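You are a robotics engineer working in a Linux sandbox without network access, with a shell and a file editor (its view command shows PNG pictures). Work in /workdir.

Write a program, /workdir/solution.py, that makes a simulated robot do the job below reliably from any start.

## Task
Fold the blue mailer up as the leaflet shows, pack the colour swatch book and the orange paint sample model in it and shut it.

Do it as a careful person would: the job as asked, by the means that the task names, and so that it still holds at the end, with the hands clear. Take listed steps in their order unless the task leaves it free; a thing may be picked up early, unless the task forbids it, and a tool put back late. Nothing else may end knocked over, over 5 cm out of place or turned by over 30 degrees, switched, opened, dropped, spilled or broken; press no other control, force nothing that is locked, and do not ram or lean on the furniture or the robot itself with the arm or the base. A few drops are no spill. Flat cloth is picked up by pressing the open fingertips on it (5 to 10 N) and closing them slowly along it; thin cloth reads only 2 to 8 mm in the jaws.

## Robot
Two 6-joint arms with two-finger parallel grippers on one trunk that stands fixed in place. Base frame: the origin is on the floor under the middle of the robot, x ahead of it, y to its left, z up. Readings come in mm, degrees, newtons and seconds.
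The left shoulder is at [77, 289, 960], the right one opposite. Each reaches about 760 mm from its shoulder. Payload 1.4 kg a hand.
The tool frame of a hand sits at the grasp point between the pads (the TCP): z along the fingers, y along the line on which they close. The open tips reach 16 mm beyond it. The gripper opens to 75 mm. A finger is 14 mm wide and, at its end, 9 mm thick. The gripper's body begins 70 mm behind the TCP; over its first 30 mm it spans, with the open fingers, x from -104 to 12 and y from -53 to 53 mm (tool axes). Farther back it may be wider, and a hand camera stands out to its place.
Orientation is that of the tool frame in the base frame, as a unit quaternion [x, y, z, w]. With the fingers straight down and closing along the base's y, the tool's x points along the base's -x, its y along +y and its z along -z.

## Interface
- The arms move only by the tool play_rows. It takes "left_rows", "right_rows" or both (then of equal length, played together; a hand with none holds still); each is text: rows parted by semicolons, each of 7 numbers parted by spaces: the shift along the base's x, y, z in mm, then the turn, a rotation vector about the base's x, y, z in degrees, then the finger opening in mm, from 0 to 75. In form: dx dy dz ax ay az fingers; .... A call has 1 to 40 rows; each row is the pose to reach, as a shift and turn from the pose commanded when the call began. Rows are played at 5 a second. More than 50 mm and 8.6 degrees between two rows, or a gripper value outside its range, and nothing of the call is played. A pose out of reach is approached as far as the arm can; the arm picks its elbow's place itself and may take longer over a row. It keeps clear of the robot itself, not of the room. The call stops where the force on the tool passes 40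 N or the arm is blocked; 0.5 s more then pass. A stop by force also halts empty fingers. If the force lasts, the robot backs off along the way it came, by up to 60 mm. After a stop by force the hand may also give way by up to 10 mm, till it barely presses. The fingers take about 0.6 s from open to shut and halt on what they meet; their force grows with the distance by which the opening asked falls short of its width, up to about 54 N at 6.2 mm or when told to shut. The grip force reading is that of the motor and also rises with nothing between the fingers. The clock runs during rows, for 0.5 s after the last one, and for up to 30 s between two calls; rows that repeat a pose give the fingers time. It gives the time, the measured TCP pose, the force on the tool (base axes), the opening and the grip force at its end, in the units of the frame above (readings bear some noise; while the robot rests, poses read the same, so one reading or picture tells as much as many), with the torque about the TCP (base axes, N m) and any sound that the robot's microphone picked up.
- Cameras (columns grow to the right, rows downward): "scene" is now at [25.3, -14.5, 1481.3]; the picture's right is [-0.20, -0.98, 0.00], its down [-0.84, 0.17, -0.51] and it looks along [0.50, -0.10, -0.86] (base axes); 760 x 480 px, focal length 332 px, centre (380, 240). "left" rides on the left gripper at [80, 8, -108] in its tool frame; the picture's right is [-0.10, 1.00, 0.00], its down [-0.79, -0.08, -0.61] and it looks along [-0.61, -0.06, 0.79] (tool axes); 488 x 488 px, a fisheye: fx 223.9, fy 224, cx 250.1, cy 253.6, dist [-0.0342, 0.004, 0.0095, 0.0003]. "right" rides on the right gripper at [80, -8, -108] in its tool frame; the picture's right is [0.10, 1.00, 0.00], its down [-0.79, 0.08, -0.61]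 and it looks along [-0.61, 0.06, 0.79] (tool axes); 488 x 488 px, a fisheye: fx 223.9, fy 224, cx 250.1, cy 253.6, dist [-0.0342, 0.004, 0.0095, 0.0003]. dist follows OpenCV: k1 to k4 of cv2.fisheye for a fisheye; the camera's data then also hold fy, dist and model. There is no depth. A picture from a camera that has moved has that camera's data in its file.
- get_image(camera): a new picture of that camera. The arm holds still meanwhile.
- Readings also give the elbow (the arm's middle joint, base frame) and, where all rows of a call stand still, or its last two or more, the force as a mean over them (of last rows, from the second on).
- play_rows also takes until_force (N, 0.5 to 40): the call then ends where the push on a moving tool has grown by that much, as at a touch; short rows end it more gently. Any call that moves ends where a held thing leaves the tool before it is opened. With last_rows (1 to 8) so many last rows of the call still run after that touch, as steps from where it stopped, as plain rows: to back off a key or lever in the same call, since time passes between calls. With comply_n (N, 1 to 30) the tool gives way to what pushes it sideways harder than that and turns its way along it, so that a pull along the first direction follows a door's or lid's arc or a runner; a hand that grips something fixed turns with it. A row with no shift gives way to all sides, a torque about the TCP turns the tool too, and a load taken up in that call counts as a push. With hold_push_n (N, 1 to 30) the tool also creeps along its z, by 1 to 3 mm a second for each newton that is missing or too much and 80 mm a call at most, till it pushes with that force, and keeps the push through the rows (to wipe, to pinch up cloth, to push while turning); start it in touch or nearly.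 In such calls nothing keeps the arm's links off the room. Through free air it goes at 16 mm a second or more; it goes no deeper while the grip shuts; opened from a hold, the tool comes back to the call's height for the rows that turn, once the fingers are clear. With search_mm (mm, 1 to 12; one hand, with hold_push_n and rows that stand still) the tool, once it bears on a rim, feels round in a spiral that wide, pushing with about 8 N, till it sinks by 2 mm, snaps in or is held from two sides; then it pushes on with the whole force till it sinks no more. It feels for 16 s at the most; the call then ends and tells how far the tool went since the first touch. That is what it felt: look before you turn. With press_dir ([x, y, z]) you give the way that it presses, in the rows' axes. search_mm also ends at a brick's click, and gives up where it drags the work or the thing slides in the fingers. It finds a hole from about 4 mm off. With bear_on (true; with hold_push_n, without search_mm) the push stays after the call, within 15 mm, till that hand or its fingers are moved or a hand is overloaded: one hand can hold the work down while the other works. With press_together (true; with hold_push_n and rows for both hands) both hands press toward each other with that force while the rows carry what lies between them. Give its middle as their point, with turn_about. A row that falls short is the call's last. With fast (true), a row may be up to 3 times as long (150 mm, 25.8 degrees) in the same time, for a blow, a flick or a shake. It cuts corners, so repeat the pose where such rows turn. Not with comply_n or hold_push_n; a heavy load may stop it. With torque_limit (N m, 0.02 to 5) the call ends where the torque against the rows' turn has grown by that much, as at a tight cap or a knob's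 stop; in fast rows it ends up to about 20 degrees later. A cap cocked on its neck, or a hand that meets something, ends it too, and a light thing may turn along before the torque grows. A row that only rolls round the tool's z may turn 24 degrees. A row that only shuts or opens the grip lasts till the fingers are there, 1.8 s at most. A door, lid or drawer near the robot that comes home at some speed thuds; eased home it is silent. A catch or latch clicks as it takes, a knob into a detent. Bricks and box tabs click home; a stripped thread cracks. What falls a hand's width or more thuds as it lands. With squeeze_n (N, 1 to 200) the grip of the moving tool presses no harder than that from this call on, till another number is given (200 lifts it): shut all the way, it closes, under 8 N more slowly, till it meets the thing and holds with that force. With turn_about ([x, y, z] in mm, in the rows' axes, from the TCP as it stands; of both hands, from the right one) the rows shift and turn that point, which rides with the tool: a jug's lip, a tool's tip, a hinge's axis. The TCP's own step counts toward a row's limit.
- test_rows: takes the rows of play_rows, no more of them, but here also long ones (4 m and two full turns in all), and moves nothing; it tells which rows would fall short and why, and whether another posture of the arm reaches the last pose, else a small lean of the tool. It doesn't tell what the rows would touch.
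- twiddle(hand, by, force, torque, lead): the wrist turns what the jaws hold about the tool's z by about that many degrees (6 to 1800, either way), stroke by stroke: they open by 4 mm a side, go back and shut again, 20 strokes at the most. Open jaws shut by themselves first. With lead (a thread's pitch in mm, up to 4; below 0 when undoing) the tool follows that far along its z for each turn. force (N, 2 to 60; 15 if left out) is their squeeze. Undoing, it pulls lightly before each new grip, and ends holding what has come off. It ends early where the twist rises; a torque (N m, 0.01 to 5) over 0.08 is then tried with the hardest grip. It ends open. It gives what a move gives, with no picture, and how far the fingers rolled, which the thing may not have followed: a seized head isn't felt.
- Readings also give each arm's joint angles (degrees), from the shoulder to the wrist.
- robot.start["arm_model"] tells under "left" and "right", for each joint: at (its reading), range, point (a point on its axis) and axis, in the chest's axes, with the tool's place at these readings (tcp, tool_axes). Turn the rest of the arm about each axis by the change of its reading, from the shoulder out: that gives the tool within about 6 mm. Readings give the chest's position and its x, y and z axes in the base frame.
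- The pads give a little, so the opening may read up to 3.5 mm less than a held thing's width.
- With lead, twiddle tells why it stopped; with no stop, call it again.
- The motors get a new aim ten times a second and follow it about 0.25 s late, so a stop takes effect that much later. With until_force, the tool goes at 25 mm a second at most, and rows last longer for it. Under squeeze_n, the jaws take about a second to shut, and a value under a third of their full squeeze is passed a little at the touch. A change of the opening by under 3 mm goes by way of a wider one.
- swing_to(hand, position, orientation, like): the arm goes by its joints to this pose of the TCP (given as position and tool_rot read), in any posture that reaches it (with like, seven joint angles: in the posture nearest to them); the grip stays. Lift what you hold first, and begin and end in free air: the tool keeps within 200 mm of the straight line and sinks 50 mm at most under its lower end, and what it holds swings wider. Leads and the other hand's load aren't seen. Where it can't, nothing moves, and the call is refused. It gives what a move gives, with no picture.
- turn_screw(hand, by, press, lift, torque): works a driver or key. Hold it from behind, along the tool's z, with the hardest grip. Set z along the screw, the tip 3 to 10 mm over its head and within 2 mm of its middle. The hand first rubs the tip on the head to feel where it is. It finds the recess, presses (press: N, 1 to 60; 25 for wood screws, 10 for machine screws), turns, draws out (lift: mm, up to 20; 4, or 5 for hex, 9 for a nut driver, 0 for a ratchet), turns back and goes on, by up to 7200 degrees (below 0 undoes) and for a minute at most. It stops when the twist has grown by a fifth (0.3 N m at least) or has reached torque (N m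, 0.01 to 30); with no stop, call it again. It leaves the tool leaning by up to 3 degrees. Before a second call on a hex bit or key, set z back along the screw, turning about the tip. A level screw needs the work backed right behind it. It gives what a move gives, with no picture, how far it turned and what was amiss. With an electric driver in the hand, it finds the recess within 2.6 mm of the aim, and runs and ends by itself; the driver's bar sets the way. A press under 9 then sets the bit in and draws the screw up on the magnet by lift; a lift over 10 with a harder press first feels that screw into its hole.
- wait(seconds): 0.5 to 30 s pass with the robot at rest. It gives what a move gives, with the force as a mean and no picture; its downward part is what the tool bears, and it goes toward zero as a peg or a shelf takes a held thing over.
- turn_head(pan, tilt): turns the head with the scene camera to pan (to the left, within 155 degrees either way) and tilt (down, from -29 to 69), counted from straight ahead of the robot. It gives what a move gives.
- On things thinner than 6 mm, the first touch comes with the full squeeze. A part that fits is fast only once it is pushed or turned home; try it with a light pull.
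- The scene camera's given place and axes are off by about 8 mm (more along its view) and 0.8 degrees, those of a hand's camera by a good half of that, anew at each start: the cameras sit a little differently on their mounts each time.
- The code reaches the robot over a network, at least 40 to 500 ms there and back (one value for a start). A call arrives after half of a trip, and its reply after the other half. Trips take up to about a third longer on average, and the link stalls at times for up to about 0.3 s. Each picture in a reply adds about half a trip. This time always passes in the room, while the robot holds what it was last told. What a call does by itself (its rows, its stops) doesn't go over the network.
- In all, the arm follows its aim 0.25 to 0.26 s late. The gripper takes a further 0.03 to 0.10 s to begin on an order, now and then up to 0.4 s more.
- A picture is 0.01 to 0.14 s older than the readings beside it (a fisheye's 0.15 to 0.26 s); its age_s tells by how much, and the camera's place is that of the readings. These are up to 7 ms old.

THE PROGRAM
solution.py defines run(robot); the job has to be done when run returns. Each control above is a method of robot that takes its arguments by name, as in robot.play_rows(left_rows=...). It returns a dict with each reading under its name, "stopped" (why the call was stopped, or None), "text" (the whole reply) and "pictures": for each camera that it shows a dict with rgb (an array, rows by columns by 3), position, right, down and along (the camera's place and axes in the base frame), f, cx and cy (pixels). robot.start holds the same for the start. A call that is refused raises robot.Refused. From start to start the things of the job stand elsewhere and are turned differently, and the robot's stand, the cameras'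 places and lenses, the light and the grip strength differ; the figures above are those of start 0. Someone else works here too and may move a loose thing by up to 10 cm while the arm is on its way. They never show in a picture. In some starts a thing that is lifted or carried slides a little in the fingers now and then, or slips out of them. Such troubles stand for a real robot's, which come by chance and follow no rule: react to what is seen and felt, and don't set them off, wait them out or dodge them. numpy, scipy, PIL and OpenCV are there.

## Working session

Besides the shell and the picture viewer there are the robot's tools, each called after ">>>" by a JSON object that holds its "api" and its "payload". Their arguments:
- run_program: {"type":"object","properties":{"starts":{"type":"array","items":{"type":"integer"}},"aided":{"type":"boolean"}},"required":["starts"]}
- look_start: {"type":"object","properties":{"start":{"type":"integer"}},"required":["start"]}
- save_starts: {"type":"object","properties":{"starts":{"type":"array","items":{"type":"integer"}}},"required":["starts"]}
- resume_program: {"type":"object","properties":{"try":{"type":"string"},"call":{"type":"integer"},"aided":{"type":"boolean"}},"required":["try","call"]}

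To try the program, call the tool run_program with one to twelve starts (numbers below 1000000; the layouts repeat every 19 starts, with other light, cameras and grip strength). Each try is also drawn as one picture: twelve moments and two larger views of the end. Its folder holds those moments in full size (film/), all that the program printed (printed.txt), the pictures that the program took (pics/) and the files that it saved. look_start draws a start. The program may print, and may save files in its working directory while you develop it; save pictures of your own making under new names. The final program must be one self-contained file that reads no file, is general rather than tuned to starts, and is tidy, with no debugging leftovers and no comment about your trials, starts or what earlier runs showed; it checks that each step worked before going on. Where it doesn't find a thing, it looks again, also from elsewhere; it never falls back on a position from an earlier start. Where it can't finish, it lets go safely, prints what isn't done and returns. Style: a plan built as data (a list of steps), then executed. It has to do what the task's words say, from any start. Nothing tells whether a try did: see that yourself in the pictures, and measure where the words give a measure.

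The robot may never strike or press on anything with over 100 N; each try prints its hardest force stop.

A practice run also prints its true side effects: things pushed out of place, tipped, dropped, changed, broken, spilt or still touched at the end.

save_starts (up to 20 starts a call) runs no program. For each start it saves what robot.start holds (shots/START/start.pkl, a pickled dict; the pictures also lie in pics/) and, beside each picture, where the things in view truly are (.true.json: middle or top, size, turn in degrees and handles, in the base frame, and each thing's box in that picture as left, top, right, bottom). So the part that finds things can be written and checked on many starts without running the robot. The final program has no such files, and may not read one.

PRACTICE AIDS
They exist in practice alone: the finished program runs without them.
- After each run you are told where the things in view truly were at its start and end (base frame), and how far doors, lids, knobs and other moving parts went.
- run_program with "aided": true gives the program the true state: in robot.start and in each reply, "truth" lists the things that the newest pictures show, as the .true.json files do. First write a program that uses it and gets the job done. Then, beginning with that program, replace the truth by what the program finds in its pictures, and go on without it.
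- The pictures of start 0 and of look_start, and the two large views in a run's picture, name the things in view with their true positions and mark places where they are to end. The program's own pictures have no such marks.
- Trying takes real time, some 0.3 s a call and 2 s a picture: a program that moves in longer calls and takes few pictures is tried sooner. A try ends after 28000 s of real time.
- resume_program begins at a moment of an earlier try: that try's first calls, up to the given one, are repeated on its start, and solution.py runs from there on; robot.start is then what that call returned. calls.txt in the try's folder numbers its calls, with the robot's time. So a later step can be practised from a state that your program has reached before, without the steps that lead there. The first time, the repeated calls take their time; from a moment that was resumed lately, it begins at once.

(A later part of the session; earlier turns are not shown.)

```bash
cd /workdir && cat ways.py && cat act.py
```

```text
from act import *

# ---------------------------------------------------------------- hand poses of the folds
# Poses at one side of the mailer are worked out for its left side; Way.on mirrors them.

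SCOOP = 47  # a finger at this angle slides in under a raised edge
HOLD, LID_HOLD = 13, 11  # the forces with which the holding hand keeps the mailer on the table
# Creases spring back to about 0.6 of the angle that they were held at, so they are bent well beyond square.
FRONT_FOLD, BACK_RAISE, BACK_FOLD, EAR_FOLD, WING_FOLD = 150, 104, 152, 146, 155
UPRIGHT = 94
WALL_LOW = 70  # walls that lean out this far lift their ears clear of the rising side
GRIP = {'front': 25, 'lid': 87}  # how far from the crease the fingertips hold
WALL_GRIP, LID_GRIP = GRIP.values()


def straddle(hinge, inside, lean, gap, press=0):
    """One fingertip on the card inside a crease, the other one beyond the panel's edge."""
    return hinge.way(-inside, CARD / 2 + hinge.corner, 90 + lean, gap, press, pad=1)


def handle_ways(hinge):
    return [straddle(hinge, 9, -2, 75), straddle(hinge, 9, -2, 75).but(55 * Z), straddle(hinge, 5, 38, 56),
            hinge.way(hinge.width + 12, 4, SCOOP, 40, pad=-1), hinge.way(hinge.width + 14, 30, SCOOP, 40, pad=-1),
            hinge.grip(SCOOP, hinge.width - 20)]


def hinges(name, hand, along, slants, angles=None):
    """Ways to hold a panel toward the hand's own side, leaning to that side, with the gripper's body off the table."""
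    return [Hinge(name, -along * SIGN[hand], -slant * SIGN[hand], flip, angles)
            for slant in slants for flip in (1, -1) if slant * SIGN[hand] * flip > -25]


def lid_hinges(hand, back, flat=True):
    """Ways to pinch the lid over the flap's corner, clear of the wing."""
    return [Hinge('lid', -along * SIGN[hand], -slant * SIGN[hand], -SIGN[hand], {'back': back})
            for along, slant in ((36, 32), (36, 42), (54, 64), (54, 75))[:4 if flat else 2]]


def presser(hinge, press=0):
    """Shut fingers that reach over the front wall and keep the base down."""
    return hinge.way(-38, CARD / 2 + hinge.corner, 70, 0, press).but(-.5 * hinge.origin[0] * X)


def under_flap(toward, angle):
    """A finger that raises the back wall, the lid and the flap as one, by the flap's edge."""
    point = (-48, np.interp(angle, [0, 90], [232, 214]))
    way = touching(panel_frames({'back': angle}), 'flap', point, leaning(toward, 50))
    return way.but(max(9 - way.at[2], 0) * Z)


def behind_ear(end, wall, angle):
    """A finger that folds an ear in, while the hand keeps clear of the lid's wing and of the other ear."""
    if end == 'front':
        height, axes = -78, leaning(np.interp(angle, [20, 70, 100, 144], [192, 220, 220, 208]), 52, 210)
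    else:
        height, axes = 84, leaning(np.interp(angle, [0, 40, 90, 144], [195, 200, 222, 243]), 53, 183)
    name = f'left {end} ear'
    return touching(panel_frames({end: wall, name: angle}), name, (-122, height), axes)


def at_side(x, z, tilt, gap=0, forward=1, pad=0):
    return Way(vec(x, -12, z), spin(29 * forward * X) @ leaning(180, tilt), gap, 0, pad)


def under_side(angle):
    """A finger that raises the side's three panels as one."""
    return at_side(-88.3 - 100 * cos(angle) - 4 * sin(angle), 100 * sin(angle) - 4 * cos(angle),
                   np.interp(angle, [30, 90], [48, 20]), forward=np.interp(angle, [30, 80], [0, 1]))


def rolling(angle):
    """One finger rolls the inner wall over, while the other one stays outside the outer wall."""
    x, z = -85 + 42 * sin(angle) - 2 * cos(angle), 61 + 42 * cos(angle) + 2 * sin(angle)
    outer = np.interp(angle, [115, 160], [-108, -91])
    return at_side(x, z, np.interp(angle, [0, 90], [20, 0]), 0 if angle < 40 else x - outer, pad=-1)


def side_ways(side):
    ways = [behind_ear(end, wall, angle) for end, wall in (('front', 80), ('back', 78)) for angle in (-15, 60, EAR_FOLD)]
    ways += [behind_ear('back', 74, -15).but(vec(-35, 0, 25))]
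    ways += [at_side(-235, 10, 48, forward=0), under_side(60), under_side(90)]
    return [way.on(side) for way in ways]


def roll_ways(side):
    ways = [under_side(25).but(-30 * X), under_side(60), under_side(90), *map(rolling, (45, 90, 178)), at_side(-85, 90, 0)]
    return [way.on(side) for way in ways]


def behind_wing(angles, angle):
    axes = leaning(np.interp(angle, [20, 155], [182, 240]), 52)
    return touching(panel_frames({**angles, 'left wing': angle}), 'left wing', (-118, 172), axes)


def on_lid(back, lid, radius=45, across=35):
    return touching(panel_frames({'back': back, 'lid': lid}), 'lid', (-across, 112.4 + radius), leaning(185, 40))


def on_flap(back, lid, flap, radius=40, across=3):
    frames = panel_frames({'back': back, 'lid': lid, 'flap': flap})
    return touching(frames, 'flap', (-across, 212 + radius), leaning(240, 45))


def backstop(option, press=0):
    """Open fingers that stand on the table, with the back of one of them behind the top of the back wall."""
    slant, flip = option
    axes = leaning(180, slant, 90 * flip)
    middle = axes @ vec(-19, 0, -58 / cos(slant))
    return Way(vec(-middle[0], 112, 6.7 * sin(slant) - CARD / 2), axes, 75, press)


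def item_grip(option, at, yaw, gap=0):
    """Fingers across a thing that lies along the azimuth yaw, leaning toward the camera's side."""
    slant, turn = option
    return Way(at + 6.7 * abs(sin(slant)) * Z, leaning(yaw + turn, slant, yaw + turn - 90), gap)


def place_frame(place, height=TABLE + CARD / 2):
    return frame(spin(Z * place[2]), vec(*place[:2], height))


def reach_room(hand, places, ways):
    """For each place of the mailer, the least room that the poses leave to the arm's limits."""
    turns = Rotation.from_euler('z', places[:, 2:], degrees=True).as_matrix()[:, None]
    tips = (turns @ vec(*[way.tip for way in ways])[..., None])[..., 0]
    tips += np.c_[places[:, :2], np.full(len(places), TABLE)][:, None]
    return solve_joints(hand, tips, turns @ vec(*[way.axes for way in ways]))[1].min(1)


class Need(NamedTuple):
    """Poses that a hand has to reach, in one of several ways."""
    hand: str
    ways: object
    options: list = (None,)
    limit: object = None  # the room that anything else leaves, for an option and the places

    def rooms(self, places):
        rooms = np.array([reach_room(self.hand, places, self.ways(option)) for option in self.options])
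        return np.minimum(rooms, [self.limit(option, places) for option in self.options]) if self.limit else rooms

    def best(self, place):
        return self.options[self.rooms(place[None]).argmax()]


class Grip(NamedTuple):
    """A pinch by which a hand can carry the mailer."""
    hand: str
    hinge: Hinge
    angle: float
    radius: float

    @property
    def way(self):
        return self.hinge.grip(self.angle, self.radius)

    @property
    def entry(self):
        return self.way.but(back=self.hinge.depth(self.radius) + 26)


def plan_move(here, grips, held, hold, needs, crowding, renew):
    """The cheapest way to a place at which the needs are met, by carrying the mailer and changing grip.

    held is the number of the present grip and hold the need of the grip to end with; either may be None.
    With renew, the present grip will not do for that.
    Gives the way as pairs of a grip's number (or None) and a place, and the room left at its end.
    """
    spans = [here[k] + 15 * np.arange(min(-((here[k] - low) // 15), 0), max((high - here[k]) // 15, 0) + 1)
             for k, (low, high) in enumerate(((290, 545), (-75, 380)))] + [here[2] + np.arange(0, 360, 10)]
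    places = np.stack(np.meshgrid(*spans, indexing='ij'), -1)
    cells, places = np.arange(places[..., 0].size).reshape(places.shape[:3]), places.reshape(-1, 3)
    start, crowded, count = abs(places - here).sum(1).argmin(), crowding(places), len(places)
    usable = np.flatnonzero(crowded < crowded[start] + 45)
    links = [(cells[:-1], cells[1:], .3), (cells[:, :-1], cells[:, 1:], .3), (cells, np.roll(cells, 1, 2), .5)]

    def spread(rooms, chosen):
        full = np.full(count, -99.)
        full[chosen] = rooms
        return full

    work, chosen = np.full(count, 99.), usable
    for need in needs:
        work = np.minimum(work, spread(need.rooms(places[chosen]).max(0), chosen))
        chosen = np.flatnonzero(work >= min(work.max(), 10) - 30)
    rooms, edges = np.full((len(grips) + 1, count), -99.), []
    rooms[-1] = -99 if hold else work
    for number, grip in enumerate(grips):
        carrying = spread(reach_room(grip.hand, places[usable], [grip.way]), usable)
        carrying[start] = max(carrying[start], 1.1) if number == held else carrying[start]
        strain, able = .15 * np.maximum(10 - carrying, 0) + .04 * crowded, np.flatnonzero(carrying > 1)
        for a, b, cost in links:
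            a, b = (ends[(carrying[a] > 1) & (carrying[b] > 1)] for ends in (a, b))
            edges.append((a + number * count, b + number * count, cost + (strain[a] + strain[b]) / 2))
        entering = np.minimum(reach_room(grip.hand, places[able], [grip.entry]), carrying[able])
        doors = able[entering > -1]
        edges.append((doors + number * count, doors + len(grips) * count, 5 + np.maximum(8 - entering[entering > -1], 0)))
        if hold and hold.hand == grip.hand and (not renew if number == held else grip.hinge in hold.options):
            holding = reach_room(grip.hand, places[chosen], hold.ways(grip.hinge))
            rooms[number] = np.minimum(work, spread(holding, chosen))
    a, b, cost = map(np.concatenate, zip(*edges))
    effort, before = dijkstra(coo_matrix((cost, (a, b)), (rooms.size, rooms.size)), directed=False,
                              indices=start + count * (len(grips) if held is None else held), return_predecessors=True)
    route = [(effort + (np.maximum(15 - rooms, 0) + 3 * np.maximum(6 - rooms, 0) + .4 * crowded).ravel()).argmin()]
    while before[route[0]] >= 0:
        route.insert(0, before[route[0]])
    return [(node // count if node // count < len(grips) else None, places[node % count]) for node in route], rooms.flat[route[-1]]


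def front_need(hand):
    return Need(hand, lambda hinge: handle_ways(hinge) + [hinge.grip(90, 40)], hinges('front', hand, 55, (-30, -15, 0, 15, 30)))


def wall_need(hand, *angles, rise=0):
    """To hold the front wall at these angles, and to lift the mailer at the first one."""
    return Need(hand, lambda hinge: [hinge.grip(angle, WALL_GRIP) for angle in angles] +
                [hinge.grip(angles[0], WALL_GRIP).but(rise * Z)], hinges('front', hand, 55, (20, 32)))


def by_lid(hinge, back, lid, press=0):
    """The pinch on the lid, with the back wall and the lid at these angles."""
    return hinge.at({'back': back}).grip(lid, LID_GRIP, 0, press)


def lid_need(hand, *angles, flat=True):
    """To hold the lid with the back wall and the lid at these pairs of angles."""
    return Need(hand, lambda hinge: [by_lid(hinge, *pair) for pair in angles], lid_hinges(hand, 88, flat))


def back_needs(hand):
    def pusher(toward):
        ways = [under_flap(toward, angle) for angle in (0, 45, 90, BACK_RAISE)]
        return [way.on(OTHER[hand]) for way in (*ways, ways[0].but(-50 * X + 30 * Z))]

    return [wall_need(hand, 45, WALL_LOW, rise=100),
            Need(hand, lambda hinge: [presser(hinge), presser(hinge).but(70 * Z)], hinges('front', hand, 55, (0,))),
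            Need(OTHER[hand], pusher, (160, 175, 190)),
            Need(OTHER[hand], lambda hinge: [Grip('', hinge, 0, LID_GRIP).entry], lid_hinges(OTHER[hand], 50))]


VARIANT = {}
def side_needs(side):
    return [wall_need(OTHER[side], WALL_LOW, 89, rise=65), Need(side, lambda _: side_ways(side))]


def roll_needs(side):
    return [lid_need(OTHER[side], (76, 0), (UPRIGHT, 0)), Need(side, lambda _: roll_ways(side))]


def wing_needs(side, angles, tilt):
    return [lid_need(OTHER[side], (88, 0), (88, tilt), flat=False),
            Need(side, lambda _: [behind_wing(angles, angle).but(out * X).on(side)
                                  for angle, out in ((-20, -45), (-20, 0), (60, 0), (WING_FOLD, 0))])]


def pack_need(hand, middle, yaw, rest):
    """To pick a thing up, clear of the mailer, and to set it down in it. Options are the grips for both."""
    def picks(option):
        return [item_grip(option[0], middle + (up - TABLE) * Z, yaw) for up in (-4, 70)]

    def limit(option, places):
        pick = picks(option)[0]
        hull = (HAND_BODY @ pick.axes.T + pick.tip)[:, :2] - places[:, None, :2]
        c, s = cos(places[:, 2:]), sin(places[:, 2:])
        beside = np.maximum(abs(c * hull[..., 0] + s * hull[..., 1]) - 130, abs(c * hull[..., 1] - s * hull[..., 0] - 5) - 60)
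        return np.minimum((beside.min(1) - 15) / 2, reach_room(hand, np.zeros((1, 3)), picks(option))) - abs(option[0][0]) / 8

    options = [((slant, a), (slant, b)) for slant in (-8, 0, 15, 30) for a in (0, 180) for b in (0, 180)]
    options = [option for option in options if reach_room(hand, np.zeros((1, 3)), picks(option))[0] > 0] or options
    return Need(hand, lambda option: [item_grip(option[1], rest + shift, 0) for shift in (0, vec(0, -35, 85))], options, limit)


def tuck_needs(hand):
    """The hand tucks the flap in, while the other one holds the lid down or stands behind the mailer."""
    other = OTHER[hand]
    return [Need(other, lambda option: [backstop(option).but(back=back).on(other) for back in (0, 90)],
                 [(0, -1), (10, -1), (20, -1), (0, 1), (10, 1), (20, 1), (30, 1)]),
            Need(other, lambda _: [on_lid(88, lid).on(other) for lid in (25, 88)]),
            Need(hand, lambda _: [way.on(hand) for way in (on_flap(88, 88, 0), on_flap(88, 82, 75), on_flap(88, 52, 30).but(back=30),
                                                           on_flap(88, 60, 112), on_lid(88, 60, 80, 0), on_lid(88, 90, 80, 0))])]
from eye import *

# ---------------------------------------------------------------- moving the robot

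TABLE = 740
ROW_SHIFT, ROW_TURN = 44, 8.2


class Trouble(Exception):
    """A step went otherwise than it should."""


class Aim(NamedTuple):
    """A commanded pose in the base frame."""
    tip: np.ndarray
    axes: np.ndarray
    gap: float

    @property
    def tcp(self):
        return self.tip - TIP * self.axes[:, 2]


def between(start, ends, shift, turn):
    """Rows that lead through the aims in steps of at most so many millimetres and degrees."""
    rows = []
    for end in ends:
        swing = rotvec(end.axes @ start.axes.T)
        count = int(max(np.linalg.norm(end.tip - start.tip) / shift, np.linalg.norm(swing) / turn)) + 1
        rows += [Aim(start.tip + share * (end.tip - start.tip), spin(share * swing) @ start.axes,
                     start.gap + share * (end.gap - start.gap)) for share in np.arange(1, count + 1) / count]
        start = end
    return rows


class Rig:
    """The robot, moved by poses in the mailer's frame."""

    def __init__(self, robot):
        self.robot, self.reading, self.belief = robot, robot.start, Belief(TABLE)
        self.aims = {hand: self.read(hand) for hand in HANDS}
        self.lag = {hand: np.zeros(6) for hand in HANDS}
        self.holder = self.held_way = self.held_error = None  # the hand that the mailer goes with, and its pose on it
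        self.mount_fits, self.heard, self.loaded = {hand: [] for hand in HANDS}, '', None
        for hand in HANDS:
            view, aim = View(hand, robot.start['pictures'][hand]), self.aims[hand]
            self.belief.nominal[hand] = self.belief.mount[hand] = np.linalg.inv(frame(aim.axes, aim.tip)) @ view.given

    def call(self, control, **arguments):
        try:
            reply = getattr(self.robot, control)(**arguments)
        except self.robot.Refused as refusal:
            raise Trouble(f'{control} was refused: {refusal}') from refusal
        self.heard += str(reply.get('heard', ''))
        if 'left_position' in reply:
            self.reading = reply
        return reply

    def wait(self, seconds):
        self.call('wait', seconds=seconds)

    def read(self, hand):
        axes = Rotation.from_quat(self.reading[hand + '_tool_rot']).as_matrix()
        return Aim(self.reading[hand + '_position'] + TIP * axes[:, 2], axes, min(max(self.opening(hand), 0), 75))

    def opening(self, hand):
        return self.reading[hand + '_opening']

    def joints(self, hand, aim=None):
        return solve_joints(hand, *(aim or self.read(hand))[:2])[0]

    def true_frame(self, hand):
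        tip, axes = hand_pose(hand, self.joints(hand) + self.belief.offsets(hand))
        return frame(axes, tip)

    def where(self, hand):
        """The pose that a hand has, in the mailer's frame."""
        local = np.linalg.inv(self.belief.pose) @ self.true_frame(hand)
        return Way(local[:3, 3], local[:3, :3], self.aims[hand].gap)

    def local(self, way):
        """A pose in the base frame, in the mailer's frame."""
        return way._replace(at=out_of(self.belief.pose, way.at), axes=self.belief.pose[:3, :3].T @ way.axes)

    def view(self, camera):
        view = View(camera, self.call('get_image', camera=camera)['pictures'][camera])
        if camera in HANDS and len(self.mount_fits[camera]) < 4 and self.opening(camera) > 35:
            change, share = find_mount(view, self.belief.nominal[camera], self.opening(camera))
            if share > .85:
                self.mount_fits[camera].append(change)
                self.belief.mount[camera] = nudged(self.belief.nominal[camera], np.mean(self.mount_fits[camera], 0))
        return view

    def command(self, hand, way, pose=None):
        """The joint angles to command for a pose, given that the joints read wrong and give under a load."""
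        pose = self.belief.pose if pose is None else pose
        q, room = solve_joints(hand, into(pose, way.tip), pose[:3, :3] @ way.axes)
        if room < -4:
            raise Trouble(f'a pose is out of the {hand} arm\'s reach')
        if way.press:
            q = q - way.press * jacobian(hand, q, Y * way.pad * way.gap / 2)[2] / JOINT_STIFFNESS
        return q - self.belief.offsets(hand)

    def aim(self, hand, way, pose=None):
        return Aim(*hand_pose(hand, self.command(hand, way, pose)), way.gap)

    def play(self, hand, aims, shift=36, turn=ROW_TURN, **options):
        rows = between(self.aims[hand], aims, shift, turn)
        while rows:
            start, batch = self.aims[hand], rows[:40]
            text = ';'.join(' '.join(f'{v:.2f}' for v in (*(row.tcp - start.tcp), *rotvec(row.axes @ start.axes.T),
                                                          np.clip(row.gap, 0, 75))) for row in batch)
            reply = self.call('play_rows', **{hand + '_rows': text}, **options)
            cut = reply['stopped'] or next((f'{key}: {reply[key]}' for key in reply if 'out of reach' in key), None)
            self.aims[hand], rows = batch[-1], rows[40:]
            if cut:
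                done = min(int(cut.split('row ')[1].split()[0]), len(batch)) - 1
                self.aims[hand] = self.read(hand)._replace(gap=batch[done].gap)
                if 'left the tool' not in cut:
                    raise Trouble(cut)
                rows = between(self.aims[hand], batch[done:] + rows, ROW_SHIFT, ROW_TURN)

    def go(self, hand, *ways, steady=False, **pace):
        """Goes through poses. With steady, it keeps making up for what the joints gave way when last eased."""
        self.lag[hand] = self.lag[hand] * steady
        self.play(hand, [Aim(*hand_pose(hand, self.command(hand, way) + self.lag[hand]), way.gap) for way in ways], **pace)

    def ease(self, hand, *ways, keep=.85):
        """Goes pose by pose, each time making up for what the soft joints gave way at the last one."""
        for way in ways:
            self.track()
            lag = keep * (self.joints(hand, self.aims[hand]) - self.joints(hand))
            self.lag[hand] = lag * min(1, 9 / max(abs(lag).max(), 1e-6))
            self.go(hand, way, steady=True, shift=14, turn=6)

    def relax(self, hand):
        """Takes the strain out of an arm where it stands."""
        self.play(hand, [self.read(hand)._replace(gap=self.aims[hand].gap)] * 2)

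    def held_place(self):
        """Where the mailer is, going by the holding hand alone."""
        held = self.true_frame(self.holder)
        turn = held[:3, :3] @ self.held_way.axes.T
        yaw = np.arctan2(turn[1, 0] - turn[0, 1], turn[0, 0] + turn[1, 1]) / RAD
        return vec(*(held[:3, 3] - spin(Z * yaw) @ self.held_way.tip)[:2], yaw)

    def track(self):
        """Lets the believed mailer go along with the hand that holds it."""
        if self.holder:
            place = self.held_place()
            self.belief.mean[Belief.PLACE] = place + spin(Z * place[2]) @ self.held_error

    def anchor(self):
        if self.holder:
            place = self.held_place()
            error = self.belief.place - place
            self.held_error = spin(-Z * place[2]) @ vec(*error[:2], wrap(error[2]))

    def clearance(self, hand, path, gap, frames):
        """The least room between a hand on a path of joint angles and the card, the table and the other hand."""
        hull, other = hand_points(max(gap, self.opening(hand)), 120 * (hand == self.loaded)), self.true_frame(OTHER[hand])
        poses = [hand_pose(hand, q + self.belief.offsets(hand)) for q in path]
        points = np.concatenate([hull @ axes.T + tip for tip, axes in poses])
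        others = into(other, vec((0, 0, 0), (-30, 0, -60), (-44, 0, -120), (-44, 0, -180), (70, 0, -130)))
        return min(card_distance(points, frames), points[:, 2].min() - TABLE - 25,
                   np.linalg.norm(points[:, None] - others, axis=2).min() - 70)

    def travel(self, hand, way, pose=None):
        """Goes through free air by the joints, rising on the way as far as it takes to clear the mailer."""
        start, end, frames = self.joints(hand, self.aims[hand]), self.command(hand, way, pose), self.belief.frames()
        gap, count, routes = max(way.gap, self.aims[hand].gap), int(abs(end - start).max() / 9) + 2, []
        enough = min(20, self.clearance(hand, [start, end], gap, frames) - 4)
        for rise, inward in itertools.product((0, 50, 110, 180, 250), (0, 60, 140)):
            def raised(q, share):
                tip, axes = hand_pose(hand, q)
                return solve_joints(hand, tip + share * (rise * Z + inward * unit((arm_root(hand) - tip) * (1, 1, 0))), axes)

            shares = np.linspace(0, 1, int(np.hypot(rise, inward) / 35) + 2)[1:-1]
            path, room = zip(*[raised(start, share) for share in shares],
                             *[raised(start + share * (end - start), 1) for share in np.linspace(0, 1, count + 1)],
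                             *[raised(end, share) for share in shares[::-1]])
            if min(room) > min(2, room[0] - 1 if rise + inward == 0 else 2) - 4:
                routes.append((self.clearance(hand, path, gap, frames), path))
                if routes[-1][0] > enough:
                    break
        if not routes:
            raise Trouble(f'the {hand} arm has no way there')
        path = [*max(routes, key=lambda route: route[0])[1], end]
        gaps = np.linspace(self.aims[hand].gap, way.gap, len(path))
        self.play(hand, [Aim(*hand_pose(hand, q), g) for q, g in zip(path, gaps)], shift=ROW_SHIFT)

    def park(self, hand):
        tip = vec(270, 400 * SIGN[hand], 930)
        if np.linalg.norm(self.aims[hand].tip - tip) > 45:
            self.travel(hand, Way(tip, spin(Z * 25 * SIGN[hand]) @ DOWN, self.aims[hand].gap), np.eye(4))

    def touch_down(self, hand, way):
        """Sets both fingertips on the card, and learns from that how high they truly are."""
        way = way._replace(at=way.tip, pad=0)
        self.ease(hand, way.but(5 * Z))
        self.go(hand, way, *[way.but(press=8)] * 3, steady=True, shift=6)
        q, rows, misses = self.joints(hand) + self.belief.offsets(hand), np.zeros((2, len(self.belief.mean))), []
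        tip, axes = hand_pose(hand, q)
        for row, pad in zip(rows, (1, -1)):
            offset = Y * pad * way.gap / 2
            row[Belief.JOINTS[hand]] = row[Belief.POSTURE[hand]] = jacobian(hand, q, offset)[2]
            row[Belief.HEIGHT] = -1
            misses.append(into(self.belief.pose, way.tip + way.axes @ offset)[2] - (tip + axes @ offset)[2])
        self.belief.observe(rows, np.clip(misses, -5, 5), .6)
        return misses
```

```bash
cd /workdir && cat geo.py && cat dev.py
```

```text
import itertools
from contextlib import suppress
from typing import NamedTuple

import cv2
import numpy as np
from scipy.ndimage import map_coordinates
from scipy.optimize import least_squares
from scipy.sparse import coo_matrix
from scipy.sparse.csgraph import dijkstra
from scipy.spatial.transform import Rotation

# ---------------------------------------------------------------- geometry (mm, degrees, newtons)

X, Y, Z = np.eye(3)
RAD = np.pi / 180


def vec(*values):
    return np.array(values, float)


def cos(degrees):
    return np.cos(degrees * RAD)


def sin(degrees):
    return np.sin(degrees * RAD)


def unit(v):
    return v / (np.linalg.norm(v, axis=-1, keepdims=True) + 1e-12)


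def wrap(degrees):
    return (degrees + 180) % 360 - 180


def spin(rotation_vector):
    """The matrix of a rotation vector given in degrees."""
    return Rotation.from_rotvec(np.asarray(rotation_vector) * RAD).as_matrix()


def rotvec(matrix):
    return Rotation.from_matrix(matrix).as_rotvec() / RAD


def frame(axes, origin):
    matrix = np.eye(4)
    matrix[:3, :3], matrix[:3, 3] = axes, origin
    return matrix


def into(matrix, points):
    """Points of a frame, in the coordinates of its parent."""
    return np.asarray(points, float) @ matrix[:3, :3].T + matrix[:3, 3]


def out_of(matrix, points):
    return (points - matrix[:3, 3]) @ matrix[:3, :3]


def steps(start, end, *sizes):
    """Even steps from start (left out) to end."""
    return np.linspace(start, end, int(np.max(abs(end - start) / vec(*sizes))) + 2)[1:]


def inside(points, polygon):
    a, b = polygon, np.roll(polygon, -1, 0)
    x, y = points[:, :1], points[:, 1:2]
    cut = a[:, 0] + (y - a[:, 1]) * (b[:, 0] - a[:, 0]) / (b[:, 1] - a[:, 1] + 1e-12)
    return (((a[:, 1] > y) != (b[:, 1] > y)) & (x < cut)).sum(1) % 2 == 1


def polygon_distance(points, polygon):
    """Distance of points in space from a polygon that lies in the plane z = 0."""
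    edge, offset = np.roll(polygon, -1, 0) - polygon, points[:, None, :2] - polygon
    share = np.clip((offset * edge).sum(-1) / (edge * edge).sum(-1), 0, 1)
    beside = np.linalg.norm(offset - share[..., None] * edge, axis=-1).min(1)
    return np.hypot(np.where(inside(points, polygon), 0, beside), points[:, 2])


# ---------------------------------------------------------------- the arms
# A hand's pose is the point between its fingertips and its tool axes.

LEFT, RIGHT = HANDS = 'left', 'right'
SIGN = {LEFT: 1, RIGHT: -1}
OTHER = {LEFT: RIGHT, RIGHT: LEFT}
TIP = 16
DOWN = np.diag([-1., 1, -1])
WRIST = vec(-44, 0, -182.3)
UPPER_ARM, FOREARM, WRIST_LINK, ELBOW_BEND = 264, 252.24, 74, 13.77
JOINT_RANGE = vec([-148, 173], [-88, 118], [2, 175], [-88, 88], [2, 178], [-118, 118])
JOINT_STIFFNESS = vec(80, 80, 80, 10, 10, 10) * 1000 * RAD ** 2  # N mm per square degree
STAND_FRONT, STAND_TOP = 155, 880


def arm_root(hand):
    return vec(60, 300 * SIGN[hand], 960)


def arm_links(hand, q):
    """Shoulder, elbow, forearm's end and wrist of an arm with the joint angles q."""
    heading = -SIGN[hand] * q[..., 0]
    out = np.stack([cos(heading), sin(heading), 0 * heading], -1)
    points = [arm_root(hand) + 20 * out]
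    for length, pitch in ((UPPER_ARM, q[..., 1]), (FOREARM, q[..., 1] + q[..., 2] - ELBOW_BEND),
                          (WRIST_LINK, q[..., 1:4].sum(-1))):
        points.append(points[-1] + length * (sin(pitch)[..., None] * out + cos(pitch)[..., None] * Z))
    return points


def hand_pose(hand, q):
    s = SIGN[hand]
    axes = Rotation.from_euler('ZYX', [-s * q[0], q[1:4].sum() - 180, s * (q[4] - 90)], degrees=True).as_matrix()
    axes = axes @ spin(Z * s * q[5]) @ DOWN
    return arm_links(hand, q)[-1] - axes @ WRIST, axes


def solve_joints(hand, tip, axes):
    """Joint angles for poses, and the room (about in degrees) that they leave to the arm's limits."""
    s, wrist = SIGN[hand], tip + axes @ WRIST
    reach = wrist - arm_root(hand)
    heading = np.arctan2(reach[..., 1], reach[..., 0])
    c, n, m = np.cos(heading)[..., None], np.sin(heading)[..., None], axes @ DOWN
    ahead, across = c * m[..., 0, :] + n * m[..., 1, :], c * m[..., 1, :] - n * m[..., 0, :]
    pitch = np.arctan2(ahead[..., 2], m[..., 2, 2]) + np.pi
    r = np.hypot(reach[..., 0], reach[..., 1]) - 20 - WRIST_LINK * np.sin(pitch)
    z = reach[..., 2] - WRIST_LINK * np.cos(pitch)
    stretch = (r * r + z * z - UPPER_ARM ** 2 - FOREARM ** 2) / (2 * UPPER_ARM * FOREARM)
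    bend = np.arccos(np.clip(stretch, -1, 1))
    shoulder = np.arctan2(r, z) - np.arctan2(FOREARM * np.sin(bend), UPPER_ARM + FOREARM * np.cos(bend))
    elbow = bend + ELBOW_BEND * RAD
    q = np.stack([-s * heading, shoulder, elbow, pitch - shoulder - elbow,
                  np.pi / 2 - s * np.arcsin(np.clip(across[..., 2], -1, 1)),
                  s * np.arctan2(across[..., 0], across[..., 1])], -1) / RAD
    room = np.minimum(q - JOINT_RANGE[:, 0], JOINT_RANGE[:, 1] - q).min(-1)
    room = np.minimum(room, .7 * (q[..., 2] - 32) - 200 * np.maximum(stretch - 1, 0))
    for point, radius in ((wrist, 58), (arm_links(hand, q)[2], 58),
                          (tip + axes @ vec(80, 0, -136), 40), (tip + axes @ vec(-90, 0, -101), 55)):
        gap = np.hypot(np.maximum(point[..., 0] - STAND_FRONT, 0), np.maximum(point[..., 2] - STAND_TOP, 0))
        room = np.minimum(room, (gap - radius) / 2.5)
    return q, room


def jacobian(hand, q, offset):
    """Shift of a point of the tool, and its turn, for a degree of each joint."""
    tip, axes = hand_pose(hand, q)
    moved = [hand_pose(hand, q + step) for step in .01 * np.eye(6)]
    return 100 * np.array([np.r_[t + a @ offset - tip - axes @ offset, rotvec(a @ axes.T)] for t, a in moved]).T


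def lattice(spans, pitch):
    return vec(*itertools.product(*[np.linspace(a, b, int(np.ceil(abs(b - a) / pitch)) + 1) for a, b in spans]))


def finger_points(gap, pitch=4):
    """Points of both fingers, in the tool's axes from between the tips."""
    slices = []
    for side, back in itertools.product((1, -1), np.arange(0, 86, pitch)):
        thickness = np.interp(back, [0, 27, 58, 86], [2.5, 7.3, 20, 16])
        width = np.interp(back, [0, 56, 86], [6.6, 45, 60])
        slices.append(lattice([(-width, 6.9), (side * gap / 2, side * (gap / 2 + thickness)), (-back, -back)], pitch))
    return np.concatenate(slices)


HAND_BODY = np.concatenate([lattice(part, 28) for part in (  # the gripper's body, the wrist and the camera
    [(-104, 12), (-53, 53), (-86, -116)], [(-80, -8), (-36, 36), (-140, -220)], [(30, 104), (-22, 22), (-116, -150)])])


def hand_points(gap, load=0):
    """A coarse hull of the hand, with a thing of the length load in its fingers."""
    return np.concatenate([finger_points(gap, 14), HAND_BODY, lattice([(-load / 2, load / 2), (-gap / 2, gap / 2), (0, 0)], 20)])


def tool_axes(along, closing):
    along = unit(along)
    closing = unit(closing - along * (along @ closing))
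    return np.c_[np.cross(closing, along), closing, along]


def leaning(toward, tilt, closing=None):
    """Fingers down, the hand leaning toward an azimuth; closing is the azimuth of its y axis when upright."""
    closing = toward if closing is None else closing
    return spin(tilt * vec(-sin(toward), cos(toward), 0)) @ spin(Z * (closing - 90)) @ DOWN


class Way(NamedTuple):
    """A pose of a hand, as a rule in the mailer's frame."""
    at: np.ndarray
    axes: np.ndarray
    gap: float = 0    # the opening of the fingers
    press: float = 0  # the force with which it bears down
    pad: int = 0      # 0: `at` lies between the fingertips; +1 or -1: at the tip on that side of the tool's y

    def but(self, shift=(0, 0, 0), back=0, **changes):
        return self._replace(at=self.at + shift - back * self.axes[:, 2], **changes)

    @property
    def tip(self):
        return self.at - self.axes[:, 1] * self.pad * self.gap / 2

    def on(self, side):
        """The pose, worked out for the mailer's left side, for either side."""
        flip = vec(SIGN[side], 1, 1)
        return self._replace(at=self.at * flip, axes=self.axes * flip[:, None] * vec(1, SIGN[side], 1),
                             pad=self.pad * SIGN[side])


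# ---------------------------------------------------------------- the mailer
# Its frame lies in the middle of the base: x to the right, y toward the lid, z up from the card's middle plane.

CARD = 2.5


class Panel(NamedTuple):
    parent: str
    crease: np.ndarray   # a point of the crease, in the flat blank
    outward: np.ndarray  # the direction from the crease into the panel
    outline: np.ndarray


def mailer_panels():
    def both(*half):
        return np.r_[vec(*half), vec(*half)[::-1] * (-1, 1)]

    panels = {
        'base': Panel('', 0 * X, 0 * X, both((88.3, -51.5), (88.3, 51.5))),
        'front': Panel('base', -51.5 * Y, -Y, both((.1, -102), (7, -105), (10, -112.3), (85, -112.3), (85, -51.5))),
        'back': Panel('base', 51.5 * Y, Y, both((85, 51.5), (85, 112.4))),
        'lid': Panel('back', 112.4 * Y, Y, both((77, 112.4), (77, 212))),
        'flap': Panel('lid', 212 * Y, Y, both((72, 212), (72, 252), (67, 264), (55, 269)))}
    ear = vec((85, 54), (127, 54), (131, 58), (131, 96), (105, 109), (85, 112))
    for side in HANDS:
        for name, parent, crease, outline in (
                ('front ear', 'front', 85, ear * (1, -1)),
                ('back ear', 'back', 85, ear),
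                ('outer', 'base', 88.3, vec((88.3, -52), (149.4, -52), (149.4, 52), (88.3, 52))),
                ('top', side + ' outer', 149.4, vec((149.4, -49), (156.3, -48.5), (156.3, 48.5), (149.4, 49))),
                ('inner', side + ' top', 156.3, vec((156.3, -48.5), (213.5, -45.5), (213.5, -11), (216.5, -9),
                                                    (216.5, 9), (213.5, 11), (213.5, 45.5), (156.3, 48.5))),
                ('wing', 'lid', 77, vec((77, 113.5), (85, 114.5), (97, 120), (113, 135), (128, 160), (128, 189),
                                        (77, 208)))):
            s = -SIGN[side]
            panels[f'{side} {name}'] = Panel(parent, s * crease * X, s * X, outline * (s, 1))
    return panels


PANELS = mailer_panels()
CREASES = list(PANELS)[1:]


def panel_frames(angles):
    """For each panel, the frame that takes the flat blank to where that panel stands."""
    frames = {'base': np.eye(4)}
    for name in CREASES:
        panel = PANELS[name]
        axes = spin(np.cross(panel.outward, Z) * angles.get(name, 0))
        frames[name] = frames[panel.parent] @ frame(axes, panel.crease - axes @ panel.crease)
    return frames


def card_distance(points, frames):
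    return min(polygon_distance(out_of(matrix, points), PANELS[name].outline).min() for name, matrix in frames.items())


def touching(frames, name, point, axes):
    """The pose in which shut fingers just touch the outer face of a panel, their tip at a point of the blank."""
    matrix = frames[name]
    tip = into(matrix, vec(*point, 0))
    fingers = out_of(matrix, SHUT_FINGERS @ axes.T + tip)
    depth = fingers[inside(fingers, PANELS[name].outline), 2].max(initial=2)
    return Way(tip - matrix[:3, 2] * (depth + CARD / 2), axes)


SHUT_FINGERS = finger_points(0)


class Hinge:
    """Poses of a hand that points at a crease, with its fingers closing across the card."""

    def __init__(self, name, along, slant=0, flip=1, angles=None):
        panel = PANELS[name]
        parent = panel_frames(angles or {})[panel.parent] if panel.parent != 'base' else np.eye(4)
        line = np.abs(np.cross(panel.outward, Z))
        self.name, self.along, self.slant, self.flip, self.angles = name, along, slant, flip, angles or {}
        self.origin = into(parent, panel.crease + along * line)
        self.out, self.up, self.line = (parent[:3, :3] @ v for v in (panel.outward, Z, line))
        self.width = np.sort((panel.outline - panel.crease[:2]) @ panel.outward[:2])[-4 if 'inner' in name else -1]
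        self.corner = 6.7 * abs(sin(slant))  # how far the corner of a slanted fingertip leads its middle

    def __eq__(self, other):
        return all(getattr(self, key) == getattr(other, key) for key in ('name', 'along', 'slant', 'flip'))

    def at(self, angles):
        """The same hold, with the creases at other angles."""
        return Hinge(self.name, self.along, self.slant, self.flip, angles)

    def depth(self, radius):
        """How far fingers that pinch at this radius have to draw back to be free of the panel."""
        if self.name == 'lid':  # the fingers come in over the flap's corner or over a wing
            return ((72 if abs(self.slant) < 50 else 120) + 10 - abs(self.along)) / sin(abs(self.slant))
        return (self.width - radius) / cos(self.slant)

    def way(self, out, up, angle, gap, press=0, pad=0):
        """pad +1 places the finger on the side of the panel's inner face, -1 the other one."""
        radial, normal = cos(angle) * self.out + sin(angle) * self.up, cos(angle) * self.up - sin(angle) * self.out
        axes = tool_axes(-cos(self.slant) * radial - sin(self.slant) * self.line, self.flip * normal)
        return Way(self.origin + out * self.out + up * self.up, axes, gap, press, self.flip * pad)

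    def grip(self, angle, radius, gap=0, press=0):
        return self.way(radius * cos(angle), radius * sin(angle), angle, gap, press)
"""development hooks: truth, logging, dry runs"""
import glob, copy, os, re, sys, pickle, contextlib, traceback, json
from job import *
np.set_printoptions(precision=1, suppress=True, linewidth=200)
TRUE = {'front': 'front wall', 'back': 'back wall', 'lid': 'lid', 'flap': 'tuck flap'}
SHORT = {'front': 'F', 'back': 'B', 'lid': 'lid', 'flap': 'fl'}
for s in HANDS:
    for a, b, c in (('front ear', 'front ear', 'fe'), ('back ear', 'back ear', 'be'), ('outer', 'outer wall', 'o'), ('top', 'wall top', 't'), ('inner', 'inner wall', 'i'), ('wing', 'lid wing', 'w')):
        TRUE[f'{s} {a}'] = f'{s} {b}'; SHORT[f'{s} {a}'] = s[0] + c
LAY={0:((473,72,-33),(483,-290),(714,-79),238),1:((414,288,150),(344,-154),(650,-18),212),2:((333,200,-67),(428,-204),(657,-66),209),3:((411,312,-73),(467,-37),(689,52),234),4:((452,178,-66),(565,-257),(734,-140),292),5:((428,197,-106),(488,-260),(702,-92),234),6:((481,114,-77),(439,-228),(740,8),330),7:((377,293,-120),(530,-124),(724,-44),228),8:((421,258,-178),(321,-143),(689,-2),202),9:((462,254,-53),(515,-42),(730,40),234),10:((439,159,-115),(492,-192),(702,-120),244),11:((512,85,43),(438,-191),(756,-76),273),12:((490,245,-73),(508,-141),(766,65),340),13:((310,294,-123),(444,-134),(666,17),190),14:((427,276,-70),(468,-93),(724,100),292),15:((366,271,-47),(305,0),(586,8),177),16:((379,108,-80),(571,-200),(695,-162),292),17:((429,126,138),(391,-288),(650,-120),190),18:((461,132,-63),(504,-222),(740,-56),324)}
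def ints(v): return ' '.join('%.0f' % x for x in v)
class Hooks:
    oracle = True
    def __init__(s, robot):
        s.dry = getattr(robot, 'dry', False) is True; s.truth = {}; s.log = []; s.n = 0; s.looks = []
        s.heed(robot.start); s.marks = {}; s.resumed = None
        if not s.dry and robot.start['t'] > 5:
            best = []
            for f in sorted(glob.glob(f'/workdir/runs/*_start{start_number()}/marks2.pkl')):
                best += [(abs(m['reading']['t'] - robot.start['t']) + sum(abs(np.array(m['reading'][h + '_position']) - robot.start[h + '_position']).sum() for h in HANDS), f, m) for m in pickle.load(open(f, 'rb')).values()]
            e, f, m = min(best, key=lambda b: b[0]); print('resumed', f, m['step'], m['n'], 'off', round(e, 1))
            s.__dict__.update({k: v for k, v in m.items() if k != 'truth'}); s.robot, s.reading, s.resumed = robot, robot.start, m['step']
            s.truth = {**m['truth'], **s.truth}; return
        super().__init__(robot)
        if s.oracle and s.truth: s.tell()
    def command(s, hand, way, pose=None): return super().command(hand, way._replace(press=0) if s.dry else way, pose)
    def heed(s, r):
        for t in r.get('truth') or []: s.truth[t['name'].replace('blue mailer ', '')] = t
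    def call(s, control, **k):
        r = super().call(control, **k); s.n += 1; s.heed(r)
        s.log.append((control, k, {a: b for a, b in r.items() if a != 'pictures'}))
        for l in r.get('text', '').split('\n'):
            if re.search('click|sound|heard|thud|crack|microph', l): print(s.n, 'SOUND', l[:100])
        if r.get('stopped') and 'left the tool' not in r['stopped']: print(s.n, 'STOP', r['stopped'][:75])
        return r
    def true_state(s):
        m = s.truth['blue mailer']; return vec(*m['centre'][:2], m['yaw']), {k: s.truth[v]['now'] for k, v in TRUE.items() if v in s.truth}
    def tell(s):
        p, a = s.true_state(); b = s.belief; b.assume(Belief.PLACE, p, vec(.4, .4, .35)); b.assume(Belief.HEIGHT, 741.25, .1)
        for k, v in a.items(): b.assume(Belief.CREASE[k], v, .6)
    def look(s, camera):
        s.track()
        if s.dry: s.n += 1; s.robot.r['t'] += 2; return 1
        v = s.view(camera); b = s.belief
        s.looks.append(dict(n=s.n, cam=camera, pic=s.last_pic, mean=b.mean.copy(), cov=b.cov.copy(), mount=dict(b.mount), nominal=b.nominal, truth=dict(s.truth), reading={k: x for k, x in s.reading.items() if k not in ('pictures', 'truth', 'text')}))
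        s.tell(); old = s.where(camera).at if camera in HANDS else 0; sh = b.fit(v)
        if sh < .6 or camera in HANDS and abs(s.where(camera).at - old).max() > 7: print(s.n, 'look', camera, '%.2f' % sh, (s.where(camera).at - old) if camera in HANDS else '')
        s.anchor(); return sh
    def view(s, camera):
        get = s.robot.get_image
        class R:
            def __getattr__(_, n): return getattr(real, n)
            def get_image(_, **k): r = get(**k); s.last_pic = r['pictures'][camera]; return r
        real = s.robot; s.robot = R()
        try: return super().view(camera)
        finally: s.robot = real
    def crowding(s, P):
        _, tr, lf, ed = LAY[start_number() % 19]; T = panel_frames(s.belief.angles)
        pts = lambda names: np.concatenate([into(T[n], np.c_[PANELS[n].outline, 0 * PANELS[n].outline[:, 0]]) for n in names])
        Rm = Rotation.from_euler('z', P[:, 2:], degrees=True).as_matrix()[:, None, :2, :2]; W = lambda p: (Rm @ p[None, :, :2, None])[..., 0] + P[:, None, :2]
        a = pts(PANELS); low = W(a[a[:, 2] < 30]); b = W(pts(['base'])); a = W(a); up = lambda v: np.maximum(v, 0)
        return up(a[..., 0].max(1) - lf[0] + 10) + up(165 - a[..., 0].min(1)) + up(ed + 5 - b[..., 0].min(1)) + up(100 - abs(low - tr).max(2).min(1))
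    def find_item(s, name, hand=None):
        if hand and not s.dry: s.look(hand)
        t = s.truth[{'book': 'colour swatch book', 'model': 'orange paint sample model'}[name]]; return vec(*t['centre']), t['yaw']
    said = {}
    def note(s, tag, hand=None):
        if s.dry: return print(' ', tag) if tag.startswith('station') and os.environ.get('V') else None
        if tag.startswith('station'): return
        out = f'{s.n} {tag}'
        if hand:
            f = s.belief.pose[:3, :3].T @ s.reading.get(hand + '_mean force', s.reading[hand + '_force'])
            out += f' {hand[0]}[{ints(s.where(hand).at)}] F[{ints(f)}] op{s.opening(hand):.0f}'
        if 'blue mailer' in s.truth:
            p, a = s.true_state(); d = s.belief.pose[:2, :2].T @ (p[:2] - s.belief.place[:2]); m = s.truth['blue mailer']
            out += f' err[{ints(d)} y{wrap(p[2] - s.belief.place[2]):.0f}]' + (f' z{m["centre"][2] - 741:.0f} t{m["tilt"]}' if m['tilt'] or m['centre'][2] > 743 else '')
            ch = {k: v for k, v in a.items() if abs(v - s.said.get(k, 0)) > 2.5 or tag.isupper() and abs(v) > 2.5}; s.said = {**s.said, **ch}
            out += ' | ' + ' '.join(f'{SHORT[k]}={v:.0f}' for k, v in ch.items())
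            if tag in ('END', 'SET', '== book', '== model'):
                for n in ('colour swatch book', 'orange paint sample model'):
                    t = s.truth[n]; out += f' {n[:3]}[{ints(out_of(place_frame(p), vec(*t["centre"])))} y{wrap(t["yaw"] - p[2]):.0f} t{t.get("tilt")}]'
        print(out)
    def mark(s, step):
        if s.dry: return
        s.wait(.5); m = copy.deepcopy({k: v for k, v in s.__dict__.items() if k not in ('robot', 'log', 'looks', 'marks', 'last_pic', 'resumed', 'reading')})
        s.marks[s.n] = dict(m, step=step, reading={k: v for k, v in s.reading.items() if k not in ('pictures', 'truth', 'text')})
    def save(s):
        pickle.dump(s.marks, open('marks2.pkl', 'wb')); print('marks', ' '.join(f'{m["step"]}:{n}' for n, m in s.marks.items()).replace('left ', 'l').replace('right ', 'r'))
        pickle.dump(s.log, open('log.pkl', 'wb')); pickle.dump(s.looks, open('looks.pkl', 'wb'))
def start_number(): return int(os.environ.get('ST') or re.findall(r'start(\d+)', os.getcwd())[-1])
def main(robot, cls, fs):
    j = type('Dev', (Hooks, cls), {})(robot); f = fs[start_number()] if isinstance(fs, dict) else fs
    if j.dry: return f(j)
    with open('log.txt', 'w', buffering=1) as o, contextlib.redirect_stdout(o):
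        try: f(j)
        except BaseException as e:
            print('FAILED', repr(e)[:200], [f'{t.name}:{t.lineno}' for t in traceback.extract_tb(e.__traceback__)[1:]])
            try: j.note('END'); j.view('scene')
            except BaseException: pass
        finally:
            print('t', j.reading['t']); j.save()
            if not os.environ.get('SEE'): robot.turn_head(pan=150, tilt=-25)
```

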